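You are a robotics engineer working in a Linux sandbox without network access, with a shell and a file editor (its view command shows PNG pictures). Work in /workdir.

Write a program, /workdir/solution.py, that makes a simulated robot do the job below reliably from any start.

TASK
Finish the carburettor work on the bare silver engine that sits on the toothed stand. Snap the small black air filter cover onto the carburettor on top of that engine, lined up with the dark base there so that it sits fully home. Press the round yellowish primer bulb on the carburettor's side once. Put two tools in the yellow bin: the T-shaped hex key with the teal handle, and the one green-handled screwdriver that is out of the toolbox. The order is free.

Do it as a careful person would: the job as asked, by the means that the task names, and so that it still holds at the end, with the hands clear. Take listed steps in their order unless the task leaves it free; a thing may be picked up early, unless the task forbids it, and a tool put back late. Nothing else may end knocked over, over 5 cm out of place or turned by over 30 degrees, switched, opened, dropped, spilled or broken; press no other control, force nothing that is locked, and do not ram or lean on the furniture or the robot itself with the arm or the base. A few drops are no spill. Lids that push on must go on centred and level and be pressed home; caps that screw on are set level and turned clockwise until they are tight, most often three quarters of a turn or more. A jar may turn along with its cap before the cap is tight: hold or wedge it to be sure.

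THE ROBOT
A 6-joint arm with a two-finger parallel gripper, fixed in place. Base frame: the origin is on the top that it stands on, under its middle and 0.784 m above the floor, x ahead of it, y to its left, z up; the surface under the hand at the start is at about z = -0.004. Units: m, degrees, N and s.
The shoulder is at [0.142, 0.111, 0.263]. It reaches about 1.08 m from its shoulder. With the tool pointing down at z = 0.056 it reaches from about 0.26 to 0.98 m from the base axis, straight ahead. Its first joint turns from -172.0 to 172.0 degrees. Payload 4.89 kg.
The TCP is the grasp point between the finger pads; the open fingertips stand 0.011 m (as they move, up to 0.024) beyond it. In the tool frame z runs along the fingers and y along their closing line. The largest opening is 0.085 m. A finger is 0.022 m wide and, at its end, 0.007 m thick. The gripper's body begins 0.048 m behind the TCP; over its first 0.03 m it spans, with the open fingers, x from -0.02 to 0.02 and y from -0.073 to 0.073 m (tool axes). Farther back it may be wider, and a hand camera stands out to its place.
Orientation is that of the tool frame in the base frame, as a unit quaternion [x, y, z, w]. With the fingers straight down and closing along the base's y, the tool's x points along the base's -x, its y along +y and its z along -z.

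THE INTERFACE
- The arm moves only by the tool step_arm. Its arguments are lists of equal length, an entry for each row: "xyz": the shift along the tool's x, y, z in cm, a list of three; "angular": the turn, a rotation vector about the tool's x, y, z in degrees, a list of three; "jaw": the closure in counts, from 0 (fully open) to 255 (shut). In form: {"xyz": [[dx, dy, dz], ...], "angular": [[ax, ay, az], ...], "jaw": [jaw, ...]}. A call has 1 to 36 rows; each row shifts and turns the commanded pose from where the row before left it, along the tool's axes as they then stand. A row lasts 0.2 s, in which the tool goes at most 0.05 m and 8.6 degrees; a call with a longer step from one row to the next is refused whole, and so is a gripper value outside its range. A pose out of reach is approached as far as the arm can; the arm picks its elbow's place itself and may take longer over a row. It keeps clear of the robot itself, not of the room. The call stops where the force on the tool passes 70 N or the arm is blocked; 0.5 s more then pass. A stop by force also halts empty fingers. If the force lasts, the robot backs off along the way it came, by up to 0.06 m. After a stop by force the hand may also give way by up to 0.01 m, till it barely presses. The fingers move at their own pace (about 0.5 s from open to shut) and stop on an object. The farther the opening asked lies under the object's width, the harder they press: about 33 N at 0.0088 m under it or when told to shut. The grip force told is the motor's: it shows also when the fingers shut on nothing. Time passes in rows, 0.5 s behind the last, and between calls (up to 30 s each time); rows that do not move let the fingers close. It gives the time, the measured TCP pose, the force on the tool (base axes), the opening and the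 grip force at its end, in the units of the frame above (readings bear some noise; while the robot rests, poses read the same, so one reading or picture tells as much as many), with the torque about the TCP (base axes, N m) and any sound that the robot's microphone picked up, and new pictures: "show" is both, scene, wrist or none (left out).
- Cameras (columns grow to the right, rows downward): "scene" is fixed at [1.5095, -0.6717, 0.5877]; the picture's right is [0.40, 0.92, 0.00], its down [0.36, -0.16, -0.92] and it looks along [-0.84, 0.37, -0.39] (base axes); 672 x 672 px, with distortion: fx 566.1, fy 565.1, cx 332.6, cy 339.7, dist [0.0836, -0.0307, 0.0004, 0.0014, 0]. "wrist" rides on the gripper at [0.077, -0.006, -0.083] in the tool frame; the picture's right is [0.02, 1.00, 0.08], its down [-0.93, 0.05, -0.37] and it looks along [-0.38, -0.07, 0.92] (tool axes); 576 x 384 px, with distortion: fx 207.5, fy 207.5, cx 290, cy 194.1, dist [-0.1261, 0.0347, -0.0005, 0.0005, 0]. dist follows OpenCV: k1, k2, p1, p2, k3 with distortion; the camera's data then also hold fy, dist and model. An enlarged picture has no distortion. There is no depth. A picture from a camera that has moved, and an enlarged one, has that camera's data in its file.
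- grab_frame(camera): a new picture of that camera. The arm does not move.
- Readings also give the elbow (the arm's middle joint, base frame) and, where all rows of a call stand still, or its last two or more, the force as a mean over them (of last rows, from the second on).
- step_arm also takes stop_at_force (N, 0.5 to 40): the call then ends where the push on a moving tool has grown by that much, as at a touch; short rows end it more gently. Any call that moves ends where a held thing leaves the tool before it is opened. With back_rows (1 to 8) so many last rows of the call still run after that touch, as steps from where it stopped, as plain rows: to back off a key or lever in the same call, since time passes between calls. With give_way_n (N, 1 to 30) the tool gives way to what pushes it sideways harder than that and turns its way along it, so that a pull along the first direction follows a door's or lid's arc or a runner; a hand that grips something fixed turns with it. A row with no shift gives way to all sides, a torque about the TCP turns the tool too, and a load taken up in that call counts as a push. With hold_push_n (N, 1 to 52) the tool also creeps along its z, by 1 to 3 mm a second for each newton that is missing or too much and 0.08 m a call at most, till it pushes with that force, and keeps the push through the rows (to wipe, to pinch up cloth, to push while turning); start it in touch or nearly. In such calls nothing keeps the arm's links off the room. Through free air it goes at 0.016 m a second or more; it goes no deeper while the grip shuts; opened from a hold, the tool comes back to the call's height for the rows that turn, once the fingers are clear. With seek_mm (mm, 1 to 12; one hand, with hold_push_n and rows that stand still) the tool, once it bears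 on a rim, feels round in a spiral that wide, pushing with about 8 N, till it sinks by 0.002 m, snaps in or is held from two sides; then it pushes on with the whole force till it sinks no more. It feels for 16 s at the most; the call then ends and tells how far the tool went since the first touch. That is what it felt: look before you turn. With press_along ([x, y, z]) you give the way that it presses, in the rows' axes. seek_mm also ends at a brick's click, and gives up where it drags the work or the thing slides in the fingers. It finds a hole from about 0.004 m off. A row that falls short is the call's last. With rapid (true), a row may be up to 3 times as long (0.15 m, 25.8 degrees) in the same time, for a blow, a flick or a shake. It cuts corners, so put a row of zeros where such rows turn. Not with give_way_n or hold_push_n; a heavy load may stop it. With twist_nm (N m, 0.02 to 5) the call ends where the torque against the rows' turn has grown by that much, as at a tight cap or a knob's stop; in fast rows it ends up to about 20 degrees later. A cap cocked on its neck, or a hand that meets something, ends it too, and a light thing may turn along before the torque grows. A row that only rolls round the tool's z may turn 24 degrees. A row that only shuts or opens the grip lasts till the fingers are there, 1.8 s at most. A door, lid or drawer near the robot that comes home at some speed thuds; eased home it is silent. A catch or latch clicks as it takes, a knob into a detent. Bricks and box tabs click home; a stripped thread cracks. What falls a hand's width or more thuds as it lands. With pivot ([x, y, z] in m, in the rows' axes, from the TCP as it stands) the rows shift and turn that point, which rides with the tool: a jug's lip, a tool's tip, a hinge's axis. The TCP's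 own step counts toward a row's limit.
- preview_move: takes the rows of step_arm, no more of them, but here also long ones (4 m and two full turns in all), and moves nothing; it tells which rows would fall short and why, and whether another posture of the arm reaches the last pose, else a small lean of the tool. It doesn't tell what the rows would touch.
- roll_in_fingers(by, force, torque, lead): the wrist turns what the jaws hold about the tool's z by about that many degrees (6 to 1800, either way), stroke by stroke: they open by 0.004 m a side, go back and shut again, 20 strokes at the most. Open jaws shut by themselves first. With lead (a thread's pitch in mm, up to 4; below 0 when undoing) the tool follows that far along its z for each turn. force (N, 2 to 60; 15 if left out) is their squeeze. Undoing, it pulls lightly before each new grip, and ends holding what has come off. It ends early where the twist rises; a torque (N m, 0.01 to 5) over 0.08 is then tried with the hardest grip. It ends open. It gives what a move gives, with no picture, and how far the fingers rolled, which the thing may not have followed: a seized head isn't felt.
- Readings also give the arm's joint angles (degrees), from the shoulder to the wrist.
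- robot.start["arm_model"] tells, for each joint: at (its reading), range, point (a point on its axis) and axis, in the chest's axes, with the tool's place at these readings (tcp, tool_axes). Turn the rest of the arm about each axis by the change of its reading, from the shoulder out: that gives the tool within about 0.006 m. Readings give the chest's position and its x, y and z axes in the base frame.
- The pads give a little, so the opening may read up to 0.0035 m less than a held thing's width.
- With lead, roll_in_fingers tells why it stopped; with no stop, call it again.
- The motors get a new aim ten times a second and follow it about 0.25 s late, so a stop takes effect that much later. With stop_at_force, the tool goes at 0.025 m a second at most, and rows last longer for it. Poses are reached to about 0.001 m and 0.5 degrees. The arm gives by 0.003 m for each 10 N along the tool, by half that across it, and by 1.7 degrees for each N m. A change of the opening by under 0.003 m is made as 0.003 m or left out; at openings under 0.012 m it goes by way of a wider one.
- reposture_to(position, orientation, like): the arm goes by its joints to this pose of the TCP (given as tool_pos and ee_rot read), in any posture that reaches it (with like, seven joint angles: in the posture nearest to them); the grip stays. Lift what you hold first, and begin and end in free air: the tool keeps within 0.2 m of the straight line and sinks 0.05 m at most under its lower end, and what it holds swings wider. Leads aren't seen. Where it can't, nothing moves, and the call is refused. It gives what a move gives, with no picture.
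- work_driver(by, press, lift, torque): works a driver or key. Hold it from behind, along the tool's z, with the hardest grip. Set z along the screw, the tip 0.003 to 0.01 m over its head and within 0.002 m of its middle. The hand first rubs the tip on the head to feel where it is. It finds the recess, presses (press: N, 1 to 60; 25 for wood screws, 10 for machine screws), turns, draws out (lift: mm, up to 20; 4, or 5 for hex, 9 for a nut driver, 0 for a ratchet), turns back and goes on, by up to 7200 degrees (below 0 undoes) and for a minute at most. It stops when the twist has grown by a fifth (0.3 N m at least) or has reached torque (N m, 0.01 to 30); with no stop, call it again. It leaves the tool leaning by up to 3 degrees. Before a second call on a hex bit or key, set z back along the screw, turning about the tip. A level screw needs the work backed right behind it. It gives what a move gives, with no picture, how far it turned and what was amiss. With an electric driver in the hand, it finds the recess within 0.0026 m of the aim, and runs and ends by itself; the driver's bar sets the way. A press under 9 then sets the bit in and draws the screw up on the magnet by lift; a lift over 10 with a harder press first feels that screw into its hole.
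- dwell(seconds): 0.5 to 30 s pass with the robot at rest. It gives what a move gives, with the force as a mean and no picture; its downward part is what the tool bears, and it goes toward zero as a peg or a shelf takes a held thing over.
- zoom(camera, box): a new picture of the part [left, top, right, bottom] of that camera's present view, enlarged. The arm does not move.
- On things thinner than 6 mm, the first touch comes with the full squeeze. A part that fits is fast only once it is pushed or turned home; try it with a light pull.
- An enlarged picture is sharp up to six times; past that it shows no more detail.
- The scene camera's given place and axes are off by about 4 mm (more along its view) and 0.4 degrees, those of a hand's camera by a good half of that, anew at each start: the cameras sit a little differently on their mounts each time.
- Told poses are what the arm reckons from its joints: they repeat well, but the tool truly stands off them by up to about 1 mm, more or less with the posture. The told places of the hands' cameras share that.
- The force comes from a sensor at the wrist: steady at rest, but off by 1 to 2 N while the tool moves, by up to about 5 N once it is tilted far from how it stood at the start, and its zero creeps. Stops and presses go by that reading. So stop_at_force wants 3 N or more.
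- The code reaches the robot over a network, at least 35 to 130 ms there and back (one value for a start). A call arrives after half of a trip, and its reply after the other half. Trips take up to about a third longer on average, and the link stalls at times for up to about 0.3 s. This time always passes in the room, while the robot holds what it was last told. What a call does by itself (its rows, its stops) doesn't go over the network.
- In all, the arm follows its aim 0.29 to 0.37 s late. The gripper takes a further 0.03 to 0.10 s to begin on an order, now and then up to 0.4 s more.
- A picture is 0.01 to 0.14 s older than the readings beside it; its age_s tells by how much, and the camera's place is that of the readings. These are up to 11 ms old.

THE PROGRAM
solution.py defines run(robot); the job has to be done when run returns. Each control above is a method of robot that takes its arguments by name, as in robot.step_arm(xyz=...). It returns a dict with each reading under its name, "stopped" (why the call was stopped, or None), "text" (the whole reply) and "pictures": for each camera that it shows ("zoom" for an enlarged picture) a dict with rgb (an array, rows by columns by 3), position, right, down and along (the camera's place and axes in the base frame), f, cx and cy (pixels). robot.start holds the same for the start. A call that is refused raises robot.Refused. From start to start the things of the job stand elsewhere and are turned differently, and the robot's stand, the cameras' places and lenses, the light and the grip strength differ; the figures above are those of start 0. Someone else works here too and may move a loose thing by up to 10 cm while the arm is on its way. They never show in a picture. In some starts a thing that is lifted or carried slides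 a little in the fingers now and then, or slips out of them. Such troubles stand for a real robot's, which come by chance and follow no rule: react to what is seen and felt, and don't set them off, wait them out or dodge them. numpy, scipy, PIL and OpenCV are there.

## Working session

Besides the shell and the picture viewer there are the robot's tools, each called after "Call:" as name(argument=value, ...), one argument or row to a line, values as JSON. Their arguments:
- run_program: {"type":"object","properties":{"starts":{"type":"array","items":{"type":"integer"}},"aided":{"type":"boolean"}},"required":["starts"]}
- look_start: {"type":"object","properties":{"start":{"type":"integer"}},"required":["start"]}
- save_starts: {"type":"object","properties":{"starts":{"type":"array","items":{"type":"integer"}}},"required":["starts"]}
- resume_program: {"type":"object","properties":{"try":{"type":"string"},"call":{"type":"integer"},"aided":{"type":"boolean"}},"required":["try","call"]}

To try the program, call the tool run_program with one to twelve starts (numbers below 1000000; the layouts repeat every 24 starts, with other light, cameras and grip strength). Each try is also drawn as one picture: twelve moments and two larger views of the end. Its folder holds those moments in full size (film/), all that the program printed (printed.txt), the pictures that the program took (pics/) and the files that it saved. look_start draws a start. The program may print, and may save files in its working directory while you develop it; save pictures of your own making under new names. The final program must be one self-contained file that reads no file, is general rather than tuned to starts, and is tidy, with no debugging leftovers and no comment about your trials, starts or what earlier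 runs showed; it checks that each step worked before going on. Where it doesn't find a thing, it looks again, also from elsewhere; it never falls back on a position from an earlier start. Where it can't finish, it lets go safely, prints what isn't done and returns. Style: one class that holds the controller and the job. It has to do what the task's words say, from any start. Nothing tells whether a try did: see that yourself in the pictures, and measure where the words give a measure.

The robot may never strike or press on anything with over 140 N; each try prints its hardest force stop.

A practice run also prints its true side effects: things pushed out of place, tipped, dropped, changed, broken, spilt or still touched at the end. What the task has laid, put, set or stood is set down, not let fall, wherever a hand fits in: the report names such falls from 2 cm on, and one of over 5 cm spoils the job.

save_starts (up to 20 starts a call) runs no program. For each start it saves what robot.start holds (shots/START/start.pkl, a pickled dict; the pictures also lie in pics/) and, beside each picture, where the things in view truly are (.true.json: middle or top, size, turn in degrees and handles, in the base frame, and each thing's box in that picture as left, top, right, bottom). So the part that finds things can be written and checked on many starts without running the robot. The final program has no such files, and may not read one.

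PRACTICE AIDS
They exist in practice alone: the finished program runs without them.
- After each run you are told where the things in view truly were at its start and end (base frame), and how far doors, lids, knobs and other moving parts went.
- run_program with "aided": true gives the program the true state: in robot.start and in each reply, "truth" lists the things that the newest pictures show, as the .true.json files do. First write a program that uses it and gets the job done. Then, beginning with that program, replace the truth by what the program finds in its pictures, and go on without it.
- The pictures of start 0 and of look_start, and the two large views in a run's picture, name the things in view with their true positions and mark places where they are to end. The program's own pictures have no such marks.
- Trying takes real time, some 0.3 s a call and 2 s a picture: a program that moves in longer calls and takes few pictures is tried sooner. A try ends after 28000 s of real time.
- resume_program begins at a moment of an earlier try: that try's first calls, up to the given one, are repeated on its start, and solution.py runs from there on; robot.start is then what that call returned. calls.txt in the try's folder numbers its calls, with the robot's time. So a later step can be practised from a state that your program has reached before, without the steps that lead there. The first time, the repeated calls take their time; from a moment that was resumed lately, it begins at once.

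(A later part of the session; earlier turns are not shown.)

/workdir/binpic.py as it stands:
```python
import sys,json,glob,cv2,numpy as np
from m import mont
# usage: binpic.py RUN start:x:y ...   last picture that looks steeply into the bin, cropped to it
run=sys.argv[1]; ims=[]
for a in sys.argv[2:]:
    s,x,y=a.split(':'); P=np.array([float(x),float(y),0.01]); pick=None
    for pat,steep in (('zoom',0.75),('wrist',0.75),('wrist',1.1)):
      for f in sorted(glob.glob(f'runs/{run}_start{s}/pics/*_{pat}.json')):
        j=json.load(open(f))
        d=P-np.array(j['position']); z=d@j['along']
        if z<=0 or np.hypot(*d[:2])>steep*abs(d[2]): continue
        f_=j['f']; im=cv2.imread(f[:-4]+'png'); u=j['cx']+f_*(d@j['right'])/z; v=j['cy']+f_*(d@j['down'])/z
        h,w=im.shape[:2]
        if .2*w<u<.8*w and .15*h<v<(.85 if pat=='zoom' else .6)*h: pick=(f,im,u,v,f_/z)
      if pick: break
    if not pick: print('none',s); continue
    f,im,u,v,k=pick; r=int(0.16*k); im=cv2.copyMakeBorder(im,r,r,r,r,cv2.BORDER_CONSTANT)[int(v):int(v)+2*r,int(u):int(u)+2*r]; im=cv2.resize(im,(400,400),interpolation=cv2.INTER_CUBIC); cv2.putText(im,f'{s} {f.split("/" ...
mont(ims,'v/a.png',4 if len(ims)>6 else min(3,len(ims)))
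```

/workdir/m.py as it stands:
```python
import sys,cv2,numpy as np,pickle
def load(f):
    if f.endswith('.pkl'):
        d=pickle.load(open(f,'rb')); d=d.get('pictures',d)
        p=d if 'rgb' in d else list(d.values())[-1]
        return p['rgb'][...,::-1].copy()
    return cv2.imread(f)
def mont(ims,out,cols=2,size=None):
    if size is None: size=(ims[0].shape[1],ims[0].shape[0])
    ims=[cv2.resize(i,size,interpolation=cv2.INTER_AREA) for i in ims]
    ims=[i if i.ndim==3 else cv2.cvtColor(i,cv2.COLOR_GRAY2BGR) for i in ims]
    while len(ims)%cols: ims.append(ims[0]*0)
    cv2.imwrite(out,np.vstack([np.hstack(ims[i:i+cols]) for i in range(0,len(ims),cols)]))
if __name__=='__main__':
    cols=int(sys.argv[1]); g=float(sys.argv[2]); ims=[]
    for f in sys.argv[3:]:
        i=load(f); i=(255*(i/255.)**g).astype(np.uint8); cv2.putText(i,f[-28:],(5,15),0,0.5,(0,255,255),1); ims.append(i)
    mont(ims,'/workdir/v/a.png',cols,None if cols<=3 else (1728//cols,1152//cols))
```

```bash
cd /workdir && cp solution.py /tmp/solution_077.py && rm -rf /tmp/src_077 && cp -r src /tmp/src_077 && sed -n 1,430p solution.py
```

```text
"""Carburettor job: primer bulb pressed, two tools put into the yellow bin, air filter cover snapped on.

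The hand's camera maps the bench in stereo, and each thing is located by fitting a model of its edges to a close-up.
Grips and ways are planned with a model of the arm, so that they keep clear of all that is on the map.
A thing's pose is x, y, z and yaw; the tool's pose is a position and a matrix of its axes.
"""
from itertools import islice
from types import SimpleNamespace

import cv2
import numpy as np
from scipy import ndimage
from scipy.optimize import least_squares, minimize
from scipy.spatial import Delaunay, cKDTree
from scipy.spatial.transform import Rotation

MM = 0.001
UP = np.array([0.0, 0.0, 1.0])
FLAT = np.array([1.0, 1.0, 0.0])
HOVER = 0.07  # height over a grip from which the last look is taken
SNUG = 0.005  # how much the fingers stay open for the last of the way down to a thing
RELEASE = 0.012  # how much the fingers open to let go
MAST = np.array([-0.089, -0.166])  # the robot's own mast; the arm's links stay 0.06 m from its axis
OFF_MAST = np.array([0.5, 0, 0, 0, 0, 0])  # a turn of the joints that leads away from the mast
SPECK = 12  # clusters of fewer scanned points are wrong matches
STATIONS = np.radians(np.arange(-115, 81, 30))  # bearings at which the bench is scanned
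DETOURS = [(0.25, 0.85), (0.35, 0.82), (0.4, 0.78), (0.4, 0.62), (0.5, 0.7), (0.5, 0.5)]  # the hand's height and reach
JOINT_SWEEP = np.array([0.8, 0.8, 0.5, 0.3, 0.25, 0.1])  # how far the hand moves for a radian of each joint


# ---------------------------------------------------------------- geometry

def unit(v):
    """Vectors scaled to length one."""
    return v / np.linalg.norm(v, axis=-1, keepdims=True)


def turn(vector):
    """Rotation matrix of a rotation vector."""
    return Rotation.from_rotvec(vector).as_matrix()


def about_z(angle):
    """Rotation matrix of a turn about the vertical."""
    return turn(np.multiply.outer(angle, UP))


def hand_axes(yaw, pitch=0.0, roll=0.0):
    """Fingers down and the tool's x along yaw; then leaned about the tool's x and y."""
    return about_z(yaw) @ turn(np.multiply.outer(np.pi + roll, [1, 0, 0])) @ turn(np.multiply.outer(pitch, [0, 1, 0]))


def apart(a, b):
    """Distance as seen from above."""
    return np.hypot(a[..., 0] - b[..., 0], a[..., 1] - b[..., 1])


def heading(v):
    """Direction as seen from above."""
    return np.arctan2(v[..., 1], v[..., 0])


def along_line(corners, step):
    """Evenly spaced points on a polyline."""
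    corners = np.asarray(corners, float)
    run = np.r_[0, np.cumsum(np.linalg.norm(np.diff(corners, axis=0), axis=1))]
    at = np.linspace(0, run[-1], max(2, int(run[-1] / step) + 1))
    return np.stack([np.interp(at, run, column) for column in corners.T], axis=1)


def tip_reach(opening):
    """How far the fingertips stand beyond the TCP at this opening."""
    return np.interp(opening / MM, [0, 18, 31, 45, 58, 72, 85], [23.4, 23.7, 22.9, 21.2, 18.9, 15, 10.5]) * MM


# ---------------------------------------------------------------- pictures

def make_view(picture):
    """A picture without lens distortion, with its camera's data and a mask of the pixels that are open to view."""
    rgb = np.ascontiguousarray(picture["rgb"], np.uint8)
    f, centre = picture["f"], np.array([picture["cx"], picture["cy"]])
    if picture.get("dist") is not None:
        lens = np.array([[f, 0, centre[0]], [0, picture.get("fy", f), centre[1]], [0, 0, 1]])
        plain = np.array([[f, 0, centre[0]], [0, f, centre[1]], [0, 0, 1]])
        rgb = cv2.undistort(rgb, lens, np.array(picture["dist"], float), None, plain)
    axes = np.array([picture["right"], picture["down"], picture["along"]], float).T
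    return SimpleNamespace(rgb=rgb, f=f, centre=centre, pos=np.array(picture["position"], float), axes=axes,
                           open=np.ones(rgb.shape[:2], np.uint8))


def remounted(view, mount):
    """The view with its camera shifted by mount[:3] and turned by mount[3:], in its own axes."""
    pos, axes = view.pos + view.axes @ mount[:3], view.axes @ turn(mount[3:])
    return SimpleNamespace(**{**vars(view), "pos": pos, "axes": axes})


def coloured(rgb, colour):
    """Which pixels have a colour; that is a list of shades, each a range of hue and a least saturation."""
    hue, saturation, value = cv2.split(cv2.cvtColor(rgb.astype(np.float32), cv2.COLOR_RGB2HSV))
    shades = [(hue > low) & (hue < high) & (saturation > least) for low, high, least in colour]
    return np.any(shades, axis=0) & (saturation * value > 11)


def project(view, points):
    """The pixels at which points appear."""
    local = (points - view.pos) @ view.axes
    return view.f * local[..., :2] / np.maximum(local[..., 2:], 1e-3) + view.centre


def rays(view, pixels):
    """The directions in which pixels look, each to a depth of one."""
    flat = (np.asarray(pixels, float) - view.centre) / view.f
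    return np.concatenate([flat, np.ones_like(flat[..., :1])], -1) @ view.axes.T


def on_level(view, pixels, height):
    """Where the pixels' rays meet a level plane."""
    ray = rays(view, pixels)
    return view.pos + ray * (height - view.pos[2]) / np.minimum(ray[..., 2:], -1e-3)


def sample(image, pixels, order=cv2.INTER_LINEAR):
    """The image at a 2-D array of pixel positions; zero outside it."""
    return cv2.remap(image, np.clip(pixels, -9, 9999).astype(np.float32), None, order)


def stereo(left, right):
    """A depth picture (zero where unknown) from two views a few centimetres apart, with its points."""
    base = right.pos - left.pos
    x = unit(base)
    y = unit(np.cross(left.axes[:, 2], x))
    scan = SimpleNamespace(f=left.f, centre=left.centre, pos=left.pos, axes=np.stack([x, y, np.cross(x, y)], 1))
    rows, columns = np.indices(left.open.shape)
    ray = rays(scan, np.stack([columns, rows], -1))
    seen = [project(view, view.pos + ray) for view in (left, right)]
    images = [np.pad(sample(view.rgb, at), ((0, 0), (80, 0), (0, 0))) for view, at in zip((left, right), seen)]
    matcher = cv2.StereoSGBM_create(0, 80, 5, P1=300, P2=1500, disp12MaxDiff=1, preFilterCap=63, uniquenessRatio=20,
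                                    speckleWindowSize=80, speckleRange=1, mode=cv2.STEREO_SGBM_MODE_HH)
    shift = matcher.compute(*images)[:, 80:] / 16
    free = [sample(view.open, at, cv2.INTER_NEAREST) > 0 for view, at in zip((left, right), seen)]
    matches = np.clip(columns - shift, 0, columns).astype(int)
    good = (shift > 4) & (columns > shift + 2) & free[0] & free[1][rows, matches]
    good &= ndimage.maximum_filter(shift, 3) - ndimage.minimum_filter(np.where(good, shift, 99), 3) < 1.5
    scan.depth = np.where(good, left.f * np.linalg.norm(base) / np.maximum(shift, 1), 0).astype(np.float32)
    scan.nearest = ndimage.minimum_filter(np.where(good, scan.depth, 9), 3) % 9
    scan.points = thinned(left.pos + ray[good] * scan.depth[good, None], 0.008, 3)
    scan.noise = 0.008 + 0.07 * ((scan.points - scan.pos) @ scan.axes[:, 2]) ** 2
    return scan


def thinned(points, cell, least=1):
    """The mean point of each cell that holds at least so many points."""
    keys = (np.floor(points / cell).astype(np.int64) + 4096) @ [2 ** 26, 2 ** 13, 1]
    _, index, count = np.unique(keys, return_inverse=True, return_counts=True)
    means = np.stack([np.bincount(index, column) for column in points.T], -1) / count[:, None]
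    return means[count >= least]


def agreed(points, scans):
    """The points that the scans confirm rather than see through; near scans count most."""
    votes = np.zeros(len(points))
    for scan in scans:
        depth = (points - scan.pos) @ scan.axes[:, 2]
        pixels = np.round(project(scan, points)).astype(int)
        within = (depth > 0.1) & (pixels >= 0).all(1) & (pixels < scan.depth.shape[::-1]).all(1)
        column, row = pixels[within].T
        depth = depth[within]
        slack = 0.008 + 0.07 * depth ** 2
        met, passed = abs(scan.depth[row, column] - depth) < slack, scan.nearest[row, column] > depth + 1.5 * slack
        votes[within] += (met - 1.5 * passed) / np.maximum(depth, 0.3) ** 2
    return points[votes > 0]


def standing(scans, table):
    """The points of what stands on the bench."""
    everything, noise = np.vstack([scan.points for scan in scans]), np.hstack([scan.noise for scan in scans])
    points = agreed(thinned(everything[(everything[:, 2] > table + noise) & (noise < 0.15)], 0.007), scans)
    near = cKDTree(everything[:, :2]).query(points[:, :2], 16)[1]
    raised = np.average(everything[near, 2] > table + 0.01, weights=noise[near] ** -2, axis=1)
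    afloat = (points[:, 2] > table + 0.35) & (cKDTree(points).query_ball_point(points, 0.05, return_length=True) < 60)
    return points[((raised > 0.7) | (points[:, 2] > table + 0.05)) & ~afloat]


# ---------------------------------------------------------------- edge models

def loop(discs, z):
    """The closed outline round some discs (x, y, radius) at a height."""
    discs = np.array(discs, float)
    ways = about_z(np.linspace(0, 2 * np.pi, 97))[:, :2, 0]
    outer = discs[np.argmax(ways @ discs[:, :2].T + discs[:, 2], axis=1)]
    return np.c_[outer[:, :2] + outer[:, 2:] * ways, np.full(len(ways), z)]


def frame(left, right, near, far, radius, z):
    """A rectangle with rounded corners."""
    return loop([(x, y, radius) for x in (left + radius, right - radius) for y in (near + radius, far - radius)], z)


def edges(lines, step=2.0):
    """Polylines in millimetres as short pieces (start, end) in metres."""
    runs = [along_line(line, step) * MM for line in lines]
    return np.concatenate([np.stack([run[:-1], run[1:]], 1) for run in runs])


def placed(model, pose):
    """Model points set at x, y, z and yaw."""
    cos, sin = np.cos(pose[3]), np.sin(pose[3])
    return model @ np.array([[cos, sin, 0], [-sin, cos, 0], [0, 0, 1]]) + pose[:3]


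def edge_field(rgb, grain):
    """Edges as vectors at twice their angle, evened out over strong and weak contrast."""
    tone = cv2.GaussianBlur(np.log(rgb + np.float32(20)), (0, 0), grain)
    slope = (cv2.Sobel(tone, -1, 0, 1) - 1j * cv2.Sobel(tone, -1, 1, 0)) * grain / 8
    doubled = (slope * slope).mean(-1)
    power = abs(doubled)
    doubled /= np.sqrt((power + 1e-9) * (cv2.GaussianBlur(power, (0, 0), 4 * grain) + 0.012 ** 2))
    return np.dstack([doubled.real, doubled.imag]).astype(np.float32)


def edge_support(view, field, pieces):
    """For each piece, how well the picture shows an edge along it."""
    ends = project(view, pieces)
    angle = 2 * heading(ends[:, 1] - ends[:, 0])
    seen = sample(field, ends.mean(1)[None])[0]
    return seen[:, 0] * np.cos(angle) + seen[:, 1] * np.sin(angle)


def climb(merit, start, steps):
    """The nearby values with the greatest merit, and that merit."""
    simplex = np.vstack([np.zeros(len(start)), np.eye(len(start))])
    best = minimize(lambda v: -merit(start + v * steps), simplex[0], method="Nelder-Mead",
                    options=dict(initial_simplex=simplex, xatol=0.03, fatol=1e-3, adaptive=True))
    return start + best.x * steps, -best.fun


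def visible_edges(shape, view, place):
    """A shape's marks and the outline of its convex solids, as the view shows them."""
    seen = [project(view, place(solid * MM)).astype(np.float32) for solid in shape.solids]
    hulls = [cv2.convexHull(corners, returnPoints=False).ravel() for corners in seen]
    pieces = [shape.marks]
    for solid, hull in zip(shape.solids, hulls):
        outline = edges([solid[np.r_[hull, hull[0]]]], shape.step)
        middles = project(view, place(outline.mean(1))).tolist()
        depth = [[cv2.pointPolygonTest(corners[other], at, True) for at in middles]
                 for corners, other in zip(seen, hulls)]
        pieces.append(outline[np.max(depth, axis=0) < 0.6])
    pieces = np.concatenate(pieces)
    return pieces[sample(view.open, project(view, place(pieces.mean(1)))[None], cv2.INTER_NEAREST)[0] > 0]


def fit_edges(views, shape, place, values, steps, blurs):
    """Fit place(points, values) of a shape to the edges in the views, from coarse to fine (blurs in mm)."""
    def support(v):
        return np.hstack([edge_support(view, field, place(pieces, v)) for view, field, pieces in terms]).mean()

    merit = 0.0
    for blur in np.multiply(blurs, MM):
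        terms = []
        for view in views:
            pieces = visible_edges(shape, view, lambda points: place(points, values))
            if len(pieces) > 20:
                grain = blur * view.f / np.linalg.norm(place(pieces, values).mean((0, 1)) - view.pos)
                terms.append((view, edge_field(view.rgb, max(0.7, grain)), pieces))
        if not terms:
            return values, 0.0
        values, merit = climb(support, values, np.multiply(steps, blur))
    return values, merit


def fit_lying(view, shape, guess, blurs):
    """The pose of a shape on the level of a guess, and its merit."""
    values, merit = fit_edges([view], shape, lambda points, v: placed(points, np.insert(v, 2, guess[2])),
                              guess[[0, 1, 3]], [1, 1, 20], blurs)
    return np.insert(values, 2, guess[2]), merit


def fit_askew(view, shape, guesses):
    """The pose of a shape that may lean any way, its lean as a turn in its own frame, and its merit."""
    def place(points, v):
        return placed((points - 0.02 * UP) @ turn(np.r_[v[4:], 0]).T + 0.02 * UP, v)

    fits = [fit_edges([view], shape, place, np.r_[guess, lean], [1, 1, 2, 20, 60, 60], [2, 1.2, 0.6])
            for guess in guesses for lean in block((-0.35, 0, 0.35), (-0.35, 0, 0.35))]
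    values, merit = max(fits, key=lambda fit: fit[1], default=(np.zeros(6), 0))
    return np.r_[place(np.zeros(3), values), values[3]], turn(np.r_[values[4:], 0]), merit


def search_edges(views, pieces, around, reach, cell):
    """Poses of a flat edge model on the level of a point and within reach of it, the best first."""
    size = int(np.linalg.norm(pieces[..., :2], axis=-1).max() / cell) + 2
    half = int(reach / cell) + size
    grid = around + cell * np.dstack([*np.mgrid[-half:half + 1, -half:half + 1][::-1], np.zeros([2 * half + 1] * 2)])
    field, weight = 0, 0.01
    for view in views:
        pixels = project(view, grid + pieces[..., 2].mean() * UP)
        soft = cv2.GaussianBlur(view.rgb, (0, 0), 0.4 * cell * view.f / np.linalg.norm(around - view.pos))
        free = cv2.erode(sample(view.open, pixels, cv2.INTER_NEAREST), np.ones((7, 7)))[..., None]
        field, weight = field + edge_field(sample(soft, pixels), 0.9) * free, weight + free
    field = cv2.GaussianBlur(field / weight ** 0.75, (0, 0), 0.7).astype(np.float32)
    merit = yaws = np.full([2 * (half - size) + 1] * 2, -1.0)
    for yaw in np.radians(np.arange(0, 360, 3 if size > 30 else 6)):
        ends = placed(pieces, np.array([0, 0, 0, yaw]))
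        column, row = np.round(ends.mean(1)[:, :2] / cell + size).astype(int).T
        angle = 2 * heading(ends[:, 1] - ends[:, 0])
        stencil = np.zeros((2 * size + 1, 2 * size + 1, 2), np.float32)
        np.add.at(stencil, (row, column), np.c_[np.cos(angle), np.sin(angle)] / len(pieces))
        match = cv2.matchTemplate(field, stencil, cv2.TM_CCORR)
        merit, yaws = np.maximum(merit, match), np.where(match > merit, yaw, yaws)
    peaks = np.argwhere((merit == ndimage.maximum_filter(merit, size)) & (merit > 0.1))
    peaks = sorted(map(tuple, peaks), key=lambda peak: -merit[peak])
    return [np.r_[grid[row + size, column + size], yaws[row, column]] for row, column in peaks[:8]]


def patches(view, kind, table):
    """Patches of a thing's colour and about its size, as (misfit, pose on the bench)."""
    mask = (coloured(view.rgb, kind.colour) * view.open).astype(np.uint8)
    _, labels, stats, _ = cv2.connectedComponentsWithStats(cv2.morphologyEx(mask, cv2.MORPH_CLOSE, np.ones((3, 3))))
    for label in np.flatnonzero(stats[1:, cv2.CC_STAT_AREA] >= 20) + 1:
        points = on_level(view, np.argwhere(labels == label)[:, ::-1], table + kind.patch[2])[:, :2]
        spread, axes = np.linalg.eigh(np.cov(points.T))
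        misfit = np.hypot(*(np.log(np.sqrt(12 * abs(spread[::-1]) + 1e-9) / kind.patch[:2]) * [1.5, 1]))
        if misfit < 0.9:
            yield misfit, np.r_[points.mean(0), table, heading(axes[:, 0])]


# ---------------------------------------------------------------- the things
# Each is drawn in its own frame, in millimetres.
#   marks, solids: the edges and convex bodies that a camera sees of it; plan: its edges as seen from straight above
#   colour, patch: the shades of its coloured part, and that part's length, width and height (m); handle: points on it
#   balls, walls: the room that it takes
#   grips: x, y, the tool's heading in degrees, the width between the fingers and a cost
#   cant: by how many degrees the hand may lean along the closing line; top: where a fingertip can bear on it

def profile(half, z):
    """Both sides of an outline that is mirrored about the x axis."""
    return edges([[(x, side * y, z) for x, y in half] for side in (1, -1)])


def block(*values):
    """All combinations of the values, one in each row."""
    return np.stack(np.meshgrid(*values, indexing="ij"), -1).reshape(-1, len(values)).astype(float)


SCREWS_AND_HOLES = SimpleNamespace(solids=[], marks=edges([
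    loop([(4.6, 4.9, 4.5)], 0.4), loop([(21.6, 28.9, 4.5)], 0.4), loop([(13, 17, 5.6)], -1.5),
    frame(-6.3, 4.6, -33.6, -27.6, 0.5, -1), frame(11.8, 21.5, -29.6, -24.6, 0.5, -1)]))
BASE = SimpleNamespace(
    name="carburettor", height=288 * MM, solids=[],
    marks=np.concatenate([SCREWS_AND_HOLES.marks, edges([
        loop([(-18, -27, 11), (18, -27, 11), (18, 27, 11), (9.3, 18.6, 19), (-11.2, -0.2, 17.6)], 1),
        loop([(13, 17, 7.9)], -2)])]))
ENGINE = MM * np.vstack([  # points on carburettor, wire, spark plug, engine and stand, in the frame of the base
    block(np.linspace(-30, 30, 7), np.linspace(-39, 39, 9), (2, -20)), block((-25, 42), range(-40, 41, 10), (-22, -42)),
    along_line([(-18, 73, -48), (-70, 62, -51), (-107, 42, -65), (-123, 20, -88), (-117, -14, -117),
                (-144, -23, -125)], 8),
    along_line([(21, 70, -99), (21, 115, -99)], 8),
    *[along_line(frame(-62, 66, -86, 74, 4, z), 15) for z in range(-55, -150, -25)],
    *[along_line(loop([(20, 4, 88)], z), 15) for z in range(-150, -280, -25)]])
BULB_TIP = np.array([49.8, 16.8, -22]) * MM
BULB_STROKE = 6 * MM
SEAT = np.array([0, 0, 2 * MM, np.pi])  # the cover's pose on its base

COVER_PLAN = np.array([(side * x, y, 3) for x, y in [(28.5, 37.6), (26, 4), (17, -38.2)] for side in (1, -1)])
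COVER = SimpleNamespace(
    name="air filter cover", step=2,
    marks=edges([loop([(0, -17.9, 3.6)], 31.3),
                 2.3 * about_z(np.radians(range(0, 361, 60)))[..., 0] + (0, -17.9, 31.3)], 0.7),
    solids=[np.vstack([loop(COVER_PLAN, 0), loop(COVER_PLAN, 11.2), loop(COVER_PLAN - [0, 0, 2], 13.2)])[::3],
            np.vstack([frame(-18, 18, -41.2, 38.8, 3, 13.4), frame(-18, 18, -23, 38.8, 3, 24.3),
                       frame(-16, 16, -23, 36.8, 1, 26.3)])[::3]],
    plan=edges([loop(COVER_PLAN, 10), loop([(0, -18.5, 7)], 25), *[[(x, -15, 22), (x, 36, 22)] for x in (-17, 17)]]),
    balls=np.array([(side * x, y, 12, 12) for x, y in [(21, 31), (19, 16), (17, 1), (13, -15), (10, -31)]
                    for side in (1, -1)]),
    grips=[(0, 8, 90, 60, 0), (0, 1, 90, 59, 0.3), (0, -5, 90, 58, 0.8)], cant=0, top=(0, 4, 26))

ROLLING = hand_axes(np.pi / 2, np.radians([55, 0, -35]))  # the hand's axes as it rolls the cover by a quarter turn
UPTURNED_COVER = SimpleNamespace(solids=[], marks=edges([loop(COVER_PLAN - [0, 0, 1], 26.3), loop([(0, -17.9, 7)], 3)]))

GREEN_OR_TEAL = [(95, 208, 0.2)]  # in the light of the yellow bin the two handles look alike
KEY = SimpleNamespace(
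    name="hex key", colour=[(152, 208, 0.2)], patch=(0.072, 0.028, 0.009), solids=[],
    marks=profile([(-76, 0), (-76, 32), (-71, 40), (-60, 39), (-57, 33), (-53, 11), (-49, 5.5), (-42, 4.5), (-42, 2.2),
                   (75, 2.2), (75, 0)], 8),
    handle=block((-70, -62), range(-30, 31, 5), [9]),
    balls=np.vstack([block((-68, -63), range(-32, 33, 16), [9], [9]), block(range(-48, 73, 12), [0], [8], [5])]),
    grips=[(-28, 0, 0, 4, 0), (-66, 22, 90, 20, 0.6), (-66, -22, 90, 20, 0.6), (20, 0, 0, 4, 0.7), (58, 0, 0, 4, 1.1)],
    cant=16, top=(-66, 0, 17))

DRIVER = SimpleNamespace(
    name="screwdriver", colour=[(105, 162, 0.27)], patch=(0.058, 0.016, 0.009), solids=[],
    marks=profile([(-67, 0), (-66, 5), (-59, 9), (-22, 9), (-16, 6.5), (-11, 8.5), (-5, 8.5), (-1, 5), (-1, 2.4),
                   (66, 2.4), (66, 0)], 8),
    handle=block(range(-58, -5, 4), (-4, 4), [8]),
    balls=np.vstack([block(range(-58, -7, 10), [0], [9], [9]), block(range(4, 65, 12), [0], [8], [4])]),
    grips=[(-35, 0, 0, 17, 0), (20, 0, 0, 4, 0.7), (45, 0, 0, 4, 1.1)], cant=16, top=(-35, 0, 18))

BIN = SimpleNamespace(
    name="yellow bin", colour=[(35, 66, 0.42), (29, 66, 0.6)], patch=(0.25, 0.17, 0.085),
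    size=np.array([150, 240, 125]) * MM, floor=3 * MM, marks=np.zeros((0, 2, 3)), step=6, cant=32,
    solids=[wall * (1 - 0.04 * FLAT * (1 - wall[:, 2:] / 125)) for wall in (
        block((-75, 75), (-120, 120), (0, 70)), block((-75, 75), (110, 120), (0, 125)),
        block((-75, -66), (-120, 120), (0, 125)), block((66, 75), (-120, 120), (0, 125)))],
    walls=np.vstack([block((-72, 72), np.linspace(-117, 117, 36), np.linspace(8, 124, 18)),
                     block(np.linspace(-72, 72, 22), [117], np.linspace(8, 124, 18)),
                     block(np.linspace(-72, 72, 22), [-115], np.linspace(8, 70, 10)),
                     block((-65, 65), [-117], np.linspace(70, 124, 9)), block(np.linspace(-66, 66, 20), [107], [108])]))


def fit_base(view, guess):
    """The pose of the cover's base, and its merit. The rim comes in last, since it has several edges side by side."""
    ray = np.r_[unit(view.pos - guess[:3]), 0]
    rough = [fit_edges([view], SCREWS_AND_HOLES, placed, guess + nearer * MM * ray, [1, 1, 3, 25], [1.2, 0.5])[0]
             for nearer in range(-20, 21, 10)]
    return max((fit_edges([view], BASE, placed, pose, [1, 1, 3, 25], [0.35]) for pose in rough), key=lambda fit: fit[1])


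def yellow_depth(view, guess):
    """For each pixel, how far (m) it lies inside the outline of a yellow patch; glare within one counts as yellow."""
    mask = np.uint8(coloured(view.rgb, BIN.colour))
    outlines = cv2.findContours(mask, cv2.RETR_EXTERNAL, cv2.CHAIN_APPROX_SIMPLE)[0]
    outlines = [line for line in outlines if cv2.contourArea(line) > 300]
    hull = cv2.drawContours(0 * mask, [cv2.convexHull(line) for line in outlines], -1, 1, cv2.FILLED)
    mask = cv2.drawContours(0 * mask, outlines, -1, 1, cv2.FILLED)
    glare = coloured(view.rgb, [(40, 75, 0.12)]) & (view.rgb[..., 1] > 200) | (view.rgb[..., 1] > 245) & (hull > 0)
    mask = np.uint8(ndimage.binary_fill_holes(mask | glare & cv2.dilate(hull, np.ones((7, 7)))))
    inside, outside = (cv2.distanceTransform(part, cv2.DIST_L2, 5) for part in (mask, 1 - mask))
    pixel = float(np.linalg.norm(guess[:3] + 0.1 * UP - view.pos) / view.f)
    return cv2.GaussianBlur(inside - outside + 0.5 - mask, (0, 0), 0.8) * pixel
```

```bash
cd /workdir && python binpic.py 078 360:0.805:-0.599 361:0.781:-0.439 364:0.79:-0.562 366:0.835:-0.582 367:0.734:-0.668 368:0.28:-0.241 369:0.819:-0.438 371:0.894:-0.504; sed -n 430,860p solution.py
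```

```text
def yellow_share(view, points):
    """The share of some points that a view shows as yellow or glaring."""
    seen = sample(view.rgb, project(view, points)[None])
    return np.mean(coloured(seen, BIN.colour) | (seen[..., 1] > 200))


def fit_bin(views, scanned, guess, size, give):
    """The bin's pose and size (free to differ by a share), and how well its outline, rim and plain inside fit."""
    depths = [yellow_depth(view, guess) for view in views]

    def place(points, v):
        return placed(points * np.exp(v[3:]) * size / BIN.size, np.r_[v[:2], guess[2], v[2]])

    def misses(v, outlines):
        off = [ndimage.map_coordinates(depth, project(view, place(outline, v)).T[::-1], order=1, mode="nearest")
               for view, depth, outline in zip(views, depths, outlines)]
        return np.hstack([*off, np.tile(v[3:] / give * 0.6 * MM, 8)])

    fits = []
    limit = np.repeat([np.inf, 2.2 * give], 3)
    for flip in np.radians([0, 90, 180, 270]):
        v = np.r_[guess[:2], guess[3] + flip, 0, 0, 0]
        for tolerance in (10, 4, 2, 1):
            outlines = [visible_edges(BIN, view, lambda points: place(points, v)).mean(1) for view in views]
            fit = least_squares(misses, v, args=(outlines,), loss="cauchy", f_scale=tolerance * MM,
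                                x_scale=[1, 1, 10, 10, 10, 10], bounds=(-limit, limit), max_nfev=20)
            v = fit.x
        rim = cKDTree(scanned).query(place(BIN.walls[BIN.walls[:, 2] > 100] * MM, v))[0] < 0.025
        off = np.r_[fit.fun[:sum(map(len, outlines))], 1]
        fits.append((np.exp(-(off / 0.005) ** 2).mean() + 0.5 * rim.mean(), v))
    merit, v = max(fits, key=lambda fit: fit[0])
    inside = place(block(range(-65, 66, 10), range(-105, 106, 10), (12, 62)) * MM, v)
    merit -= max(0.75 - yellow_share(views[0], inside), 0)  # wood round a heap of tools has a yellow outline too
    return np.r_[v[:2], guess[2], v[2]], np.exp(v[3:]) * size, merit


class CarburettorJob:
    """Controller and job. A step that goes wrong raises RuntimeError, a thing that is not found LookupError."""

    def __init__(self, robot):
        self.robot = robot
        self.clicked = self.snapped = self.upturned = False
        self.read(robot.start)
        self.pos, self.rot = self.true_pos, self.true_rot  # the commanded pose; the true one is as measured
        self.free_force = self.force
        self.opening = 0.085
        self.table = 0.0
        self.held = None
        self.barred = []  # postures in which the arm met something
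        self.cut_off = []  # postures to which the present step found no way
        self.speck = SPECK
        self.doubted = np.zeros(4)  # the pose that a last look failed to confirm
        self.poses, self.known, self.sources = {}, {}, {}  # by name: pose, points taken up, where it was picked up
        self.bin_size = self.bin_home = self.base_view = None
        self.room = self.explained = np.zeros((0, 3))
        self.tree = cKDTree(self.room)
        self.measure_arm(robot.start)
        self.way_out = [self.joints(self.pos, self.rot) + OFF_MAST]  # later on, back along the way that the arm came
        self.set_up_cameras(robot.start["pictures"])

    # ------------------------------------------------------------ arm model

    def measure_arm(self, start):
        """Take the lengths and sideways offsets of the links from the robot's own description."""
        model = start["arm_model"]
        point, left = np.array(model["point"]), np.array(model["axis"][1])
        self.shoulder = point[0] + start["chest position"]
        self.offsets = (point - point[0]) @ left
        flat = point - np.outer(self.offsets, left)
        self.upper, self.fore = np.linalg.norm(flat[3] - flat[1]), np.linalg.norm(flat[4] - flat[3])
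        self.hand = point[5, 2] - model["tcp"][2]
        self.link = np.linalg.norm((point[6] - point[5])[:2])

    def joints(self, pos, rot):
        """Pan, lift, bend, pitch, swing and roll for tool poses; NaN where they are out of reach."""
        z = rot[..., 2]
        wrist = pos - self.hand * z - self.shoulder
        with np.errstate(invalid="ignore"):
            pan = heading(wrist) - np.arcsin(self.offsets[5] / np.hypot(wrist[..., 0], wrist[..., 1]))
            out = np.stack([np.cos(pan), np.sin(pan), 0 * pan], -1)
            left = np.cross(UP, out)
            link = unit(np.cross(z, left))
            end = wrist - self.link * link
            u, v = np.sum(end * out, -1), end[..., 2]
            bend = np.arccos((u * u + v * v - self.upper ** 2 - self.fore ** 2) / (2 * self.upper * self.fore))
        lift = np.arctan2(v, u) + np.arctan2(self.fore * np.sin(bend), self.upper + self.fore * np.cos(bend))
        pitch = np.arctan2(link[..., 2], np.sum(link * out, -1))
        swing = np.arcsin(np.sum(z * left, -1))
        roll = np.arctan2(np.sum(rot[..., 1] * link, -1), -np.sum(rot[..., 0] * link, -1))
        return np.stack([pan, lift, bend, pitch, swing, roll], -1)

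    def in_range(self, q):
        """Which postures lie well within the joints' ranges and away from those that went wrong."""
        pan, _, bend, _, _, roll = np.moveaxis(np.degrees(q), -1, 0)
        spare = np.min([pan + 145, 70 - pan, bend - 14, 156 - bend, 168 - abs(roll)], axis=0)
        allowed = spare > (-3 if self.held else 0)  # a hold that was planned at a limit still has to do
        for barred in self.barred:
            allowed &= np.linalg.norm((q - barred) * JOINT_SWEEP, axis=-1) > 0.02
        return allowed

    def posture(self, q):
        """Tool position and axes, elbow, forearm's end and the arm's left for joint values."""
        pan, lift, bend, pitch, swing, roll = np.moveaxis(q[..., None], -2, 0)
        out = np.concatenate([np.cos(pan), np.sin(pan), 0 * pan], -1)
        left = np.cross(UP, out)

        def raised(angle):
            return np.cos(angle) * out + np.sin(angle) * UP

        elbow = self.shoulder + self.upper * raised(lift)
        end = elbow + self.fore * raised(lift - bend)
        link = raised(pitch)
        z = np.cos(swing) * raised(pitch - np.pi / 2) + np.sin(swing) * left
        x = -np.cos(roll) * link - np.sin(roll) * np.cross(z, link)
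        pos = end + self.offsets[5] * left + self.link * link + self.hand * z
        return pos, np.stack([x, np.cross(z, x), z], -1), elbow, end, left

    def arm_balls(self, q):
        """Centres and radii of balls that cover the arm's links."""
        pos, rot, elbow, end, left = self.posture(q)
        upper, fore, wrist = (self.offsets[i] * left for i in (1, 3, 5))
        neck = pos - self.hand * rot[..., 2]
        housing = elbow + 0.05 * (self.shoulder - elbow)
        links = [((self.shoulder + elbow) / 2 + upper, housing + upper, 0.076, 6),
                 (housing + 0.7 * upper, housing + 1.33 * upper, 0.08, 4),
                 (elbow + fore, elbow + upper, 0.06, 5),
                 (elbow + fore, elbow + 0.14 * (end - elbow) + fore, 0.06, 3),
                 (elbow + fore, end + fore, 0.042, 16),
                 (end - 2 * fore, end + wrist, 0.056, 5),
                 (end + wrist, neck, 0.058, 3),
                 (neck, pos - 0.125 * rot[..., 2], 0.043, 6)]
        centres = np.concatenate([np.linspace(a, b, n, axis=-2) for a, b, _, n in links], -2)
        return centres, np.concatenate([[radius] * n for _, _, radius, n in links])

    def hand_balls(self, opening):
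        """Balls (x, y, z, radius in the tool frame) that cover the gripper and its camera."""
        half, tip = opening / 2 / MM, tip_reach(opening) / MM
        knuckle = np.interp(half, [0, 17, 43], [54, 59, 62]), np.interp(half, [0, 17, 43], [-68, -76, -90])
        side = [(x, half + 6, tip - back, 7) for x in (-5, 5) for back in (7, 19, 31)]
        side += [(0, half + 8, tip - 46, 15), (0, 22, -68, 21), (0, 22, -90, 22), (-41, 7, -95, 15), (-41, 7, -112, 15)]
        side += [(0, y, z, 8) for y, z in np.linspace((half + 24, tip - 50), knuckle, 6)]
        side += [(24, 14, -115, 15), (-24, 14, -115, 15)]
        side = np.array(side) * MM
        camera = self.eye - 0.018 * self.eye_axes[:, 2]
        return np.vstack([side, side * [1, -1, 1, 1], [*camera, 0.022], [0.052, 0, -0.118, 0.012]])

    def body(self, opening=None, hold=None):
        """Balls that cover the hand and what it holds."""
        hold = hold or self.held
        balls = self.hand_balls(self.width if opening is None else opening)
        if hold is None:
            return balls
        return np.vstack([balls, np.c_[hold.pos + hold.balls[:, :3] @ hold.rot.T, hold.balls[:, 3]]])

    def gap(self, centres, radii):
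        """Least free distance (up to 4 cm) between each set of balls and the obstacles."""
        distance = self.tree.query(centres, distance_upper_bound=0.04 + np.max(radii))[0]
        return np.minimum((distance - radii).min(-1), 0.04)

    def clearance(self, q, balls, passing=False):
        """Free distance round the arm and round balls that ride with the tool; -1 for postures that won't do."""
        result = np.full(q.shape[:-1], -1.0)
        ok = self.in_range(q) | passing
        pos, rot = self.posture(q[ok])[:2]
        hand = pos[:, None] + balls[:, :3] @ rot.swapaxes(1, 2)
        arm, radii = self.arm_balls(q[ok])
        over_table = (arm[..., 2] - radii).min(-1) - self.table
        off_mast = np.hstack([apart(arm, MAST) - radii, apart(hand, MAST) - balls[:, 3]]).min(-1) - 0.06
        off_column = (apart(hand, self.shoulder) - balls[:, 3]).min(-1) - 0.1
        off_things = np.minimum(self.gap(hand, balls[:, 3]), self.gap(arm, radii + 0.009))
        result[ok] = np.min([off_things, over_table, off_mast, off_column], axis=0)
        return result

    def rank(self, pos, rot, cost, balls, way, wanted=0.012, least=0.0, count=1):
        """The cheapest poses that are clear, also along a way from them: their indices and costs with crowding."""
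        way = np.broadcast_to(way, pos.shape)
        entry = self.joints(pos + way, rot)
        cost = cost + sum(np.exp(-(((entry - q) * JOINT_SWEEP / 0.15) ** 2).sum(-1)) for q in self.cut_off)
        order = np.flatnonzero(self.in_range(self.joints(pos, rot)) & self.in_range(entry))
        order = order[np.argsort(cost[order], kind="stable")]
        total = np.full(len(pos), np.inf)
        for first in range(0, len(order), 600):
            live = order[first:first + 600]
            if np.sum(total < cost[live[0]]) >= count:
                break
            free = np.full(len(live), wanted)
            for share in np.linspace(0, 1, 2 + int(np.linalg.norm(way[live], axis=1).max() / 0.025)):
                free = np.minimum(free, self.clearance(self.joints(pos[live] + share * way[live], rot[live]), balls))
                live, free = live[free > least], free[free > least]
            total[live] = cost[live] + (1 - free / wanted) ** 2
        best = np.argsort(total)[:min(count, np.isfinite(total).sum())]
        return best, total[best]

    # ------------------------------------------------------------ moving

    def read(self, reply):
        """Keep a reply's readings, and listen for the bulb's click and for the cover snapping on or popping off."""
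        self.reply = reply
        self.true_pos = np.array(reply["tool_pos"])
        self.true_rot = Rotation.from_quat(reply["ee_rot"]).as_matrix()
        self.force = np.array(reply.get("mean force", reply["contact_force"]))
        self.width = reply["width"]
        heard = str(reply.get("heard"))
        self.clicked |= "click" in heard
        if "snap" in heard or "pop" in heard:
            self.snapped = heard.rfind("snap") > heard.rfind("pop")

    def rows(self, poses):
        """The arguments of step_arm that lead from the commanded pose through these poses."""
        steps = list(zip([(self.pos, self.rot)] + poses, poses))
        jaw = int(np.clip(round(255 - self.opening / 0.085 * 255), 0, 255))
        return dict(xyz=[(100 * a[1].T @ (b[0] - a[0])).tolist() for a, b in steps],
                    angular=[Rotation.from_matrix(a[1].T @ b[1]).as_rotvec(degrees=True).tolist() for a, b in steps],
                    jaw=[jaw] * len(steps))

    def send(self, poses, **options):
        """Go through the poses, a row each. Returns why the arm stopped, or None."""
        for first in range(0, len(poses), 36):
            part = poses[first:first + 36]
            self.read(self.robot.step_arm(**self.rows(part), **options))
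            astray = np.linalg.norm(self.true_pos - part[-1][0]) > 0.008 + 0.0004 * np.linalg.norm(self.force)
            stop = self.reply["stopped"] or astray and "the arm fell short"
            if "leant on" in self.reply["text"] and part[-1][0][2] <= self.pos[2]:
                stop = "the arm touched something"
                self.barred.append(self.joints(self.true_pos, self.true_rot))
            self.pos, self.rot = (self.true_pos, self.true_rot) if stop else part[-1]
            if self.held and self.width < 0.3 * self.held.width:
                name, self.held = self.held.kind.name, None
                self.lose(name)
                raise RuntimeError(f"the {name} slipped out of the fingers")
            if stop:
                return stop
        return None

    def rest(self, rows=2):
        """Stand still for some rows."""
        return self.send([(self.pos, self.rot)] * rows)

    def set_jaw(self, opening):
        """Drive the fingers to an opening."""
        self.opening = opening
        return self.rest(1)

    def slide(self, pos, rot=None, step=0.02, settle=1, **options):
        """Move the tool along a straight line."""
        twist = Rotation.from_matrix(self.rot.T @ (self.rot if rot is None else rot)).as_rotvec()
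        count = int(np.ceil(max(np.linalg.norm(pos - self.pos) / step, np.linalg.norm(twist) / 0.1, 1)))
        shares = list(np.arange(1, count + 1) / count) + [1] * settle
        return self.send([(self.pos + s * (pos - self.pos), self.rot @ turn(s * twist)) for s in shares], **options)

    def press_on(self, way, force, limit, step=1.5 * MM):
        """Edge along a way until it takes so much force. Tells whether it did before the limit."""
        for _ in range(int(limit / step) + 1):
            if (self.free_force - self.force) @ way > force:
                return True
            if self.slide(self.pos + step * way, settle=2):
                break
        return False

    def trim(self, pos, rot):
        """Go to a pose nearby and take out what the servos leave over."""
        self.slide(pos, rot, step=0.01, settle=3)
        for _ in range(2):
            if np.linalg.norm(pos - self.true_pos) > 0.4 * MM:
                self.slide(self.pos + pos - self.true_pos, settle=3)

    def retreat(self, pos, rot):
        """Where a short straight move from a pose leads, in the freest direction and upward if in doubt."""
        ways = unit(block((-1, 0, 1), (-1, 0, 1), (0.2, 1, 2.5)))
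        places = pos + ways[:, None] * np.arange(0, 0.15, 0.02)[:, None]
        q = self.joints(places, np.broadcast_to(rot, (*places.shape, 3)))
        reached = q[..., 2] > 0.2
        free = self.clearance(np.nan_to_num(q), self.body(), passing=True) * reached
        best = np.argmax(np.minimum(free, 30 * free).sum(1) + 0.01 * ways[:, 2])
        return np.vstack([pos, places[best, reached[best]]])[-1]

    def route(self, pos, rot):
        """A way through joint space to a pose: the most direct one that keeps clear, else the clearest; or None."""
        start, goal = self.joints(self.pos, self.rot), self.joints(pos, rot)
        if not self.in_range(goal):
            return None

        def hub(q, height, radius):
            place = self.posture(q)[0]
            out = (place - self.shoulder) * FLAT
            out = unit(out) * min(max(np.linalg.norm(out), 0.36), radius)
            upright = self.joints(self.shoulder * FLAT + out + max(height, place[2]) * UP, hand_axes(0))
            return np.r_[upright[:5], q[5]]

        ways = []
        retreats = [self.joints(self.retreat(*end), end[1]) for end in ((self.pos, self.rot), (pos, rot))]
        first, last = np.clip(retreats, -2.96, 2.96)  # within the range of the roll
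        for head, tail in (([start], [goal]), ([start, first], [last, goal]), ([start, *self.way_out], [last, goal])):
            ways.append(head + tail)
            for height, radius in DETOURS:
                a, b = hub(head[-1], height, radius), hub(tail[0], height, radius)
                ways += [head + via + tail for via in ([a], [b], [a, b])]
        best, least = None, -np.inf
        for way in (way for way in ways if np.isfinite(way).all()):
            q = along_line(np.array(way) * JOINT_SWEEP, 0.012) / JOINT_SWEEP
            free = self.clearance(q, self.body(), passing=True)
            steps = np.arange(len(q))
            wanted = np.minimum.reduce([free[0] + 0.002 * steps, free[-1] + 0.002 * steps[::-1], 0.035 + 0 * steps])
            merit = (free - wanted).min()
            if merit > -0.002:
                return q
            if merit > least and (free - np.minimum(wanted, 0.003)).min() > -0.004:
                best, least = q, merit
        if best is None:
            self.cut_off.append(goal)
            if len(self.cut_off) > 2:
                self.thin_map()
        return best

    def travel(self, pos, rot):
        """Go to a pose round the obstacles."""
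        q = self.route(pos, rot)
        if q is None:
            raise RuntimeError("no clear way for the arm")
        places, axes = self.posture(q)[:2]
        turns = Rotation.from_matrix(axes[:-1].swapaxes(1, 2) @ axes[1:]).magnitude()
        cost = np.r_[0, np.cumsum(np.maximum(np.linalg.norm(np.diff(places, axis=0), axis=1) / 0.045, turns / 0.135))]
        count = int(np.ceil(cost[-1])) + 2
        speed = np.minimum(np.minimum(np.arange(1, count + 1), np.arange(count, 0, -1)), 3)
        at = np.cumsum(speed) / speed.sum() * cost[-1]
        poses = list(zip(*self.posture(np.stack([np.interp(at, cost, joint) for joint in q.T], -1))[:2]))
        self.way_out = []
        if stop := self.send(poses + 2 * poses[-1:]):
            self.barred.append(q[-1])
            self.way_out = q[:np.argmin(np.linalg.norm(places - self.pos, axis=1))][-5::-1]
            raise RuntimeError(f"stopped on the way: {stop}")
        self.free_force, self.way_out = self.force, q[:len(q) // 3:-1]

    # ------------------------------------------------------------ looking

    def set_up_cameras(self, pictures):
        """Note how the hand's camera is said to sit, and guess from both cameras in which direction the work is."""
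        self.lens = pictures["wrist"]
        self.mount = np.zeros(6)
        view, scene = make_view(self.lens), make_view(pictures["scene"])
        self.eye, self.eye_axes = self.rot.T @ (view.pos - self.pos), self.rot.T @ view.axes
        self.views, self.scans = [scene], []
        self.news = {}  # by name: the first view taken since the thing last moved
        watched = on_level(scene, scene.centre, 0.1)
        self.bearing = heading(unit((watched - self.shoulder) * FLAT) + unit((self.pos - self.shoulder) * FLAT))
        self.stations = list(STATIONS)

    def hand_view(self, picture):
        """A view of the hand's camera, with the part that the gripper hides marked."""
        view = make_view(picture)
        riding = SimpleNamespace(f=view.f, centre=view.centre, pos=self.eye, axes=self.eye_axes)
        half, tip = self.width / 2, tip_reach(self.width)
        boxes = [block([-0.022, 0.022], [-0.08, 0.08], [-0.07, -0.048])]
        for side in (1, -1):
            boxes += [block([-0.013, 0.013], side * (half + np.array([-0.002, 0.016])), [tip - 0.04, tip + 0.002]),
                      block([-0.02, 0.02], side * (half + np.array([-0.002, 0.036])), [-0.06, tip - 0.034])]
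        for box in boxes:
            corners = project(remounted(riding, self.mount), box).astype(np.int32)
            cv2.fillConvexPoly(view.open, cv2.convexHull(corners), 0)
        return remounted(view, self.mount)

    def picture(self):
        """A new view of the hand's camera."""
        return self.hand_view(self.robot.grab_frame(camera="wrist")["pictures"]["wrist"])

    def close_up(self, point, half):
        """An enlarged view of what lies round a point."""
        local = ((point[:3] - self.true_pos) @ self.true_rot - self.eye) @ self.eye_axes
        flat = local[:2] / local[2]
        flat *= np.polyval([self.lens["dist"][1], self.lens["dist"][0], 1], flat @ flat)
        size = np.array(self.lens["rgb"].shape[1::-1])
        middle = np.clip(flat * self.lens["f"] + [self.lens["cx"], self.lens["cy"]], 0, size)
        box = np.clip(middle + np.array([[-1], [1]]) * half * self.lens["f"] / local[2], 0, size)
        return self.hand_view(self.robot.zoom(camera="wrist", box=box.astype(int).ravel().tolist())["pictures"]["zoom"])

    def look_at(self, point, distance, yaw=None):
        """Bring the hand's camera over a point, as steeply as the arm can; with a yaw, about that way round."""
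        point = point[:3]
        yaws, lean, side, aim, farther = block(np.radians(range(0, 360, 20)), np.arange(0, 0.9, 0.2), (0, -0.9, 0.9),
                                               (-0.2, 0.1, -0.45), (1, 1.3)).T
        rot = turn(lean[:, None] * about_z(heading(point - self.shoulder) + side - np.pi / 2)[..., 0]) @ hand_axes(yaws)
        sight = unit(rot[..., 2] + aim[:, None] * rot[..., 0])
        pos = point - sight * distance * farther[:, None] - rot @ self.eye
        twist = abs(self.joints(pos, rot)[:, 5] - self.joints(self.pos, self.rot)[5])
        cost = 2 * np.arccos(np.minimum(-sight[:, 2], 0.98)) + lean + 2 * farther
        cost += 9 * abs(aim - 0.1) if self.held else 2 * abs(aim + 0.2)
        cost += 0.1 * twist if yaw is None else np.arccos(np.cos(yaws - yaw))
        cost += 3 * (self.gap(point - sight[:, None] * np.arange(0.08, distance, 0.02)[:, None], 0.02) < 0)
        for _ in range(6):
            for best in self.rank(pos, rot, cost, self.body(None if self.held else 0.085), 0, 0.03, 0.01)[0]:
                if self.route(pos[best], rot[best]) is not None:
                    self.travel(pos[best], rot[best])
                    if not self.held and self.opening < 0.085:
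                        self.set_jaw(0.085)
                    return True
        return False

    def scan(self):
        """Two pictures from a few centimetres apart, for the map of the room."""
        step = 0.045 * self.rot @ self.eye_axes[:, 0]
        free = self.clearance(self.joints(self.pos + [step, -step], np.stack([self.rot] * 2)), self.body())
        side = 1 if free[0] >= min(free[1], 0.02) else -1
        pair = [self.picture()]
        self.views.append(pair[0])
        if free.max() > 0.005:
            self.slide(self.pos + side * step, step=0.046, settle=2)
            pair.append(self.picture())
            self.scans.append(stereo(*pair[::side]))
            self.room = standing(self.scans, self.table)
            self.map_obstacles()
        return pair

    def survey(self, around, within):
        """Scan the part of the bench nearest to a bearing that is still unseen. Tells whether there was one."""
        bearing = min(self.stations, key=lambda angle: abs(angle - around), default=np.inf)
        if abs(bearing - around) > within:
            return False
        self.stations.remove(bearing)
        stretch = apart(self.pos, self.shoulder)
        for radius, lean in sorted([(0.45, 0), (0.74, 0.15)], key=lambda at: abs(at[0] - stretch)):
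            pos, rot = self.shoulder * FLAT + about_z(bearing) @ [radius, 0, 0.48], hand_axes(bearing + np.pi, -lean)
            if self.clearance(self.joints(pos, rot)[None], self.body())[0] > 0 and self.route(pos, rot) is not None:
                self.travel(pos, rot)
                self.scan()
        return True

    def note(self, kind, pose):
        """Remember where a thing is, and the points that it takes up."""
        if kind is BIN:
```

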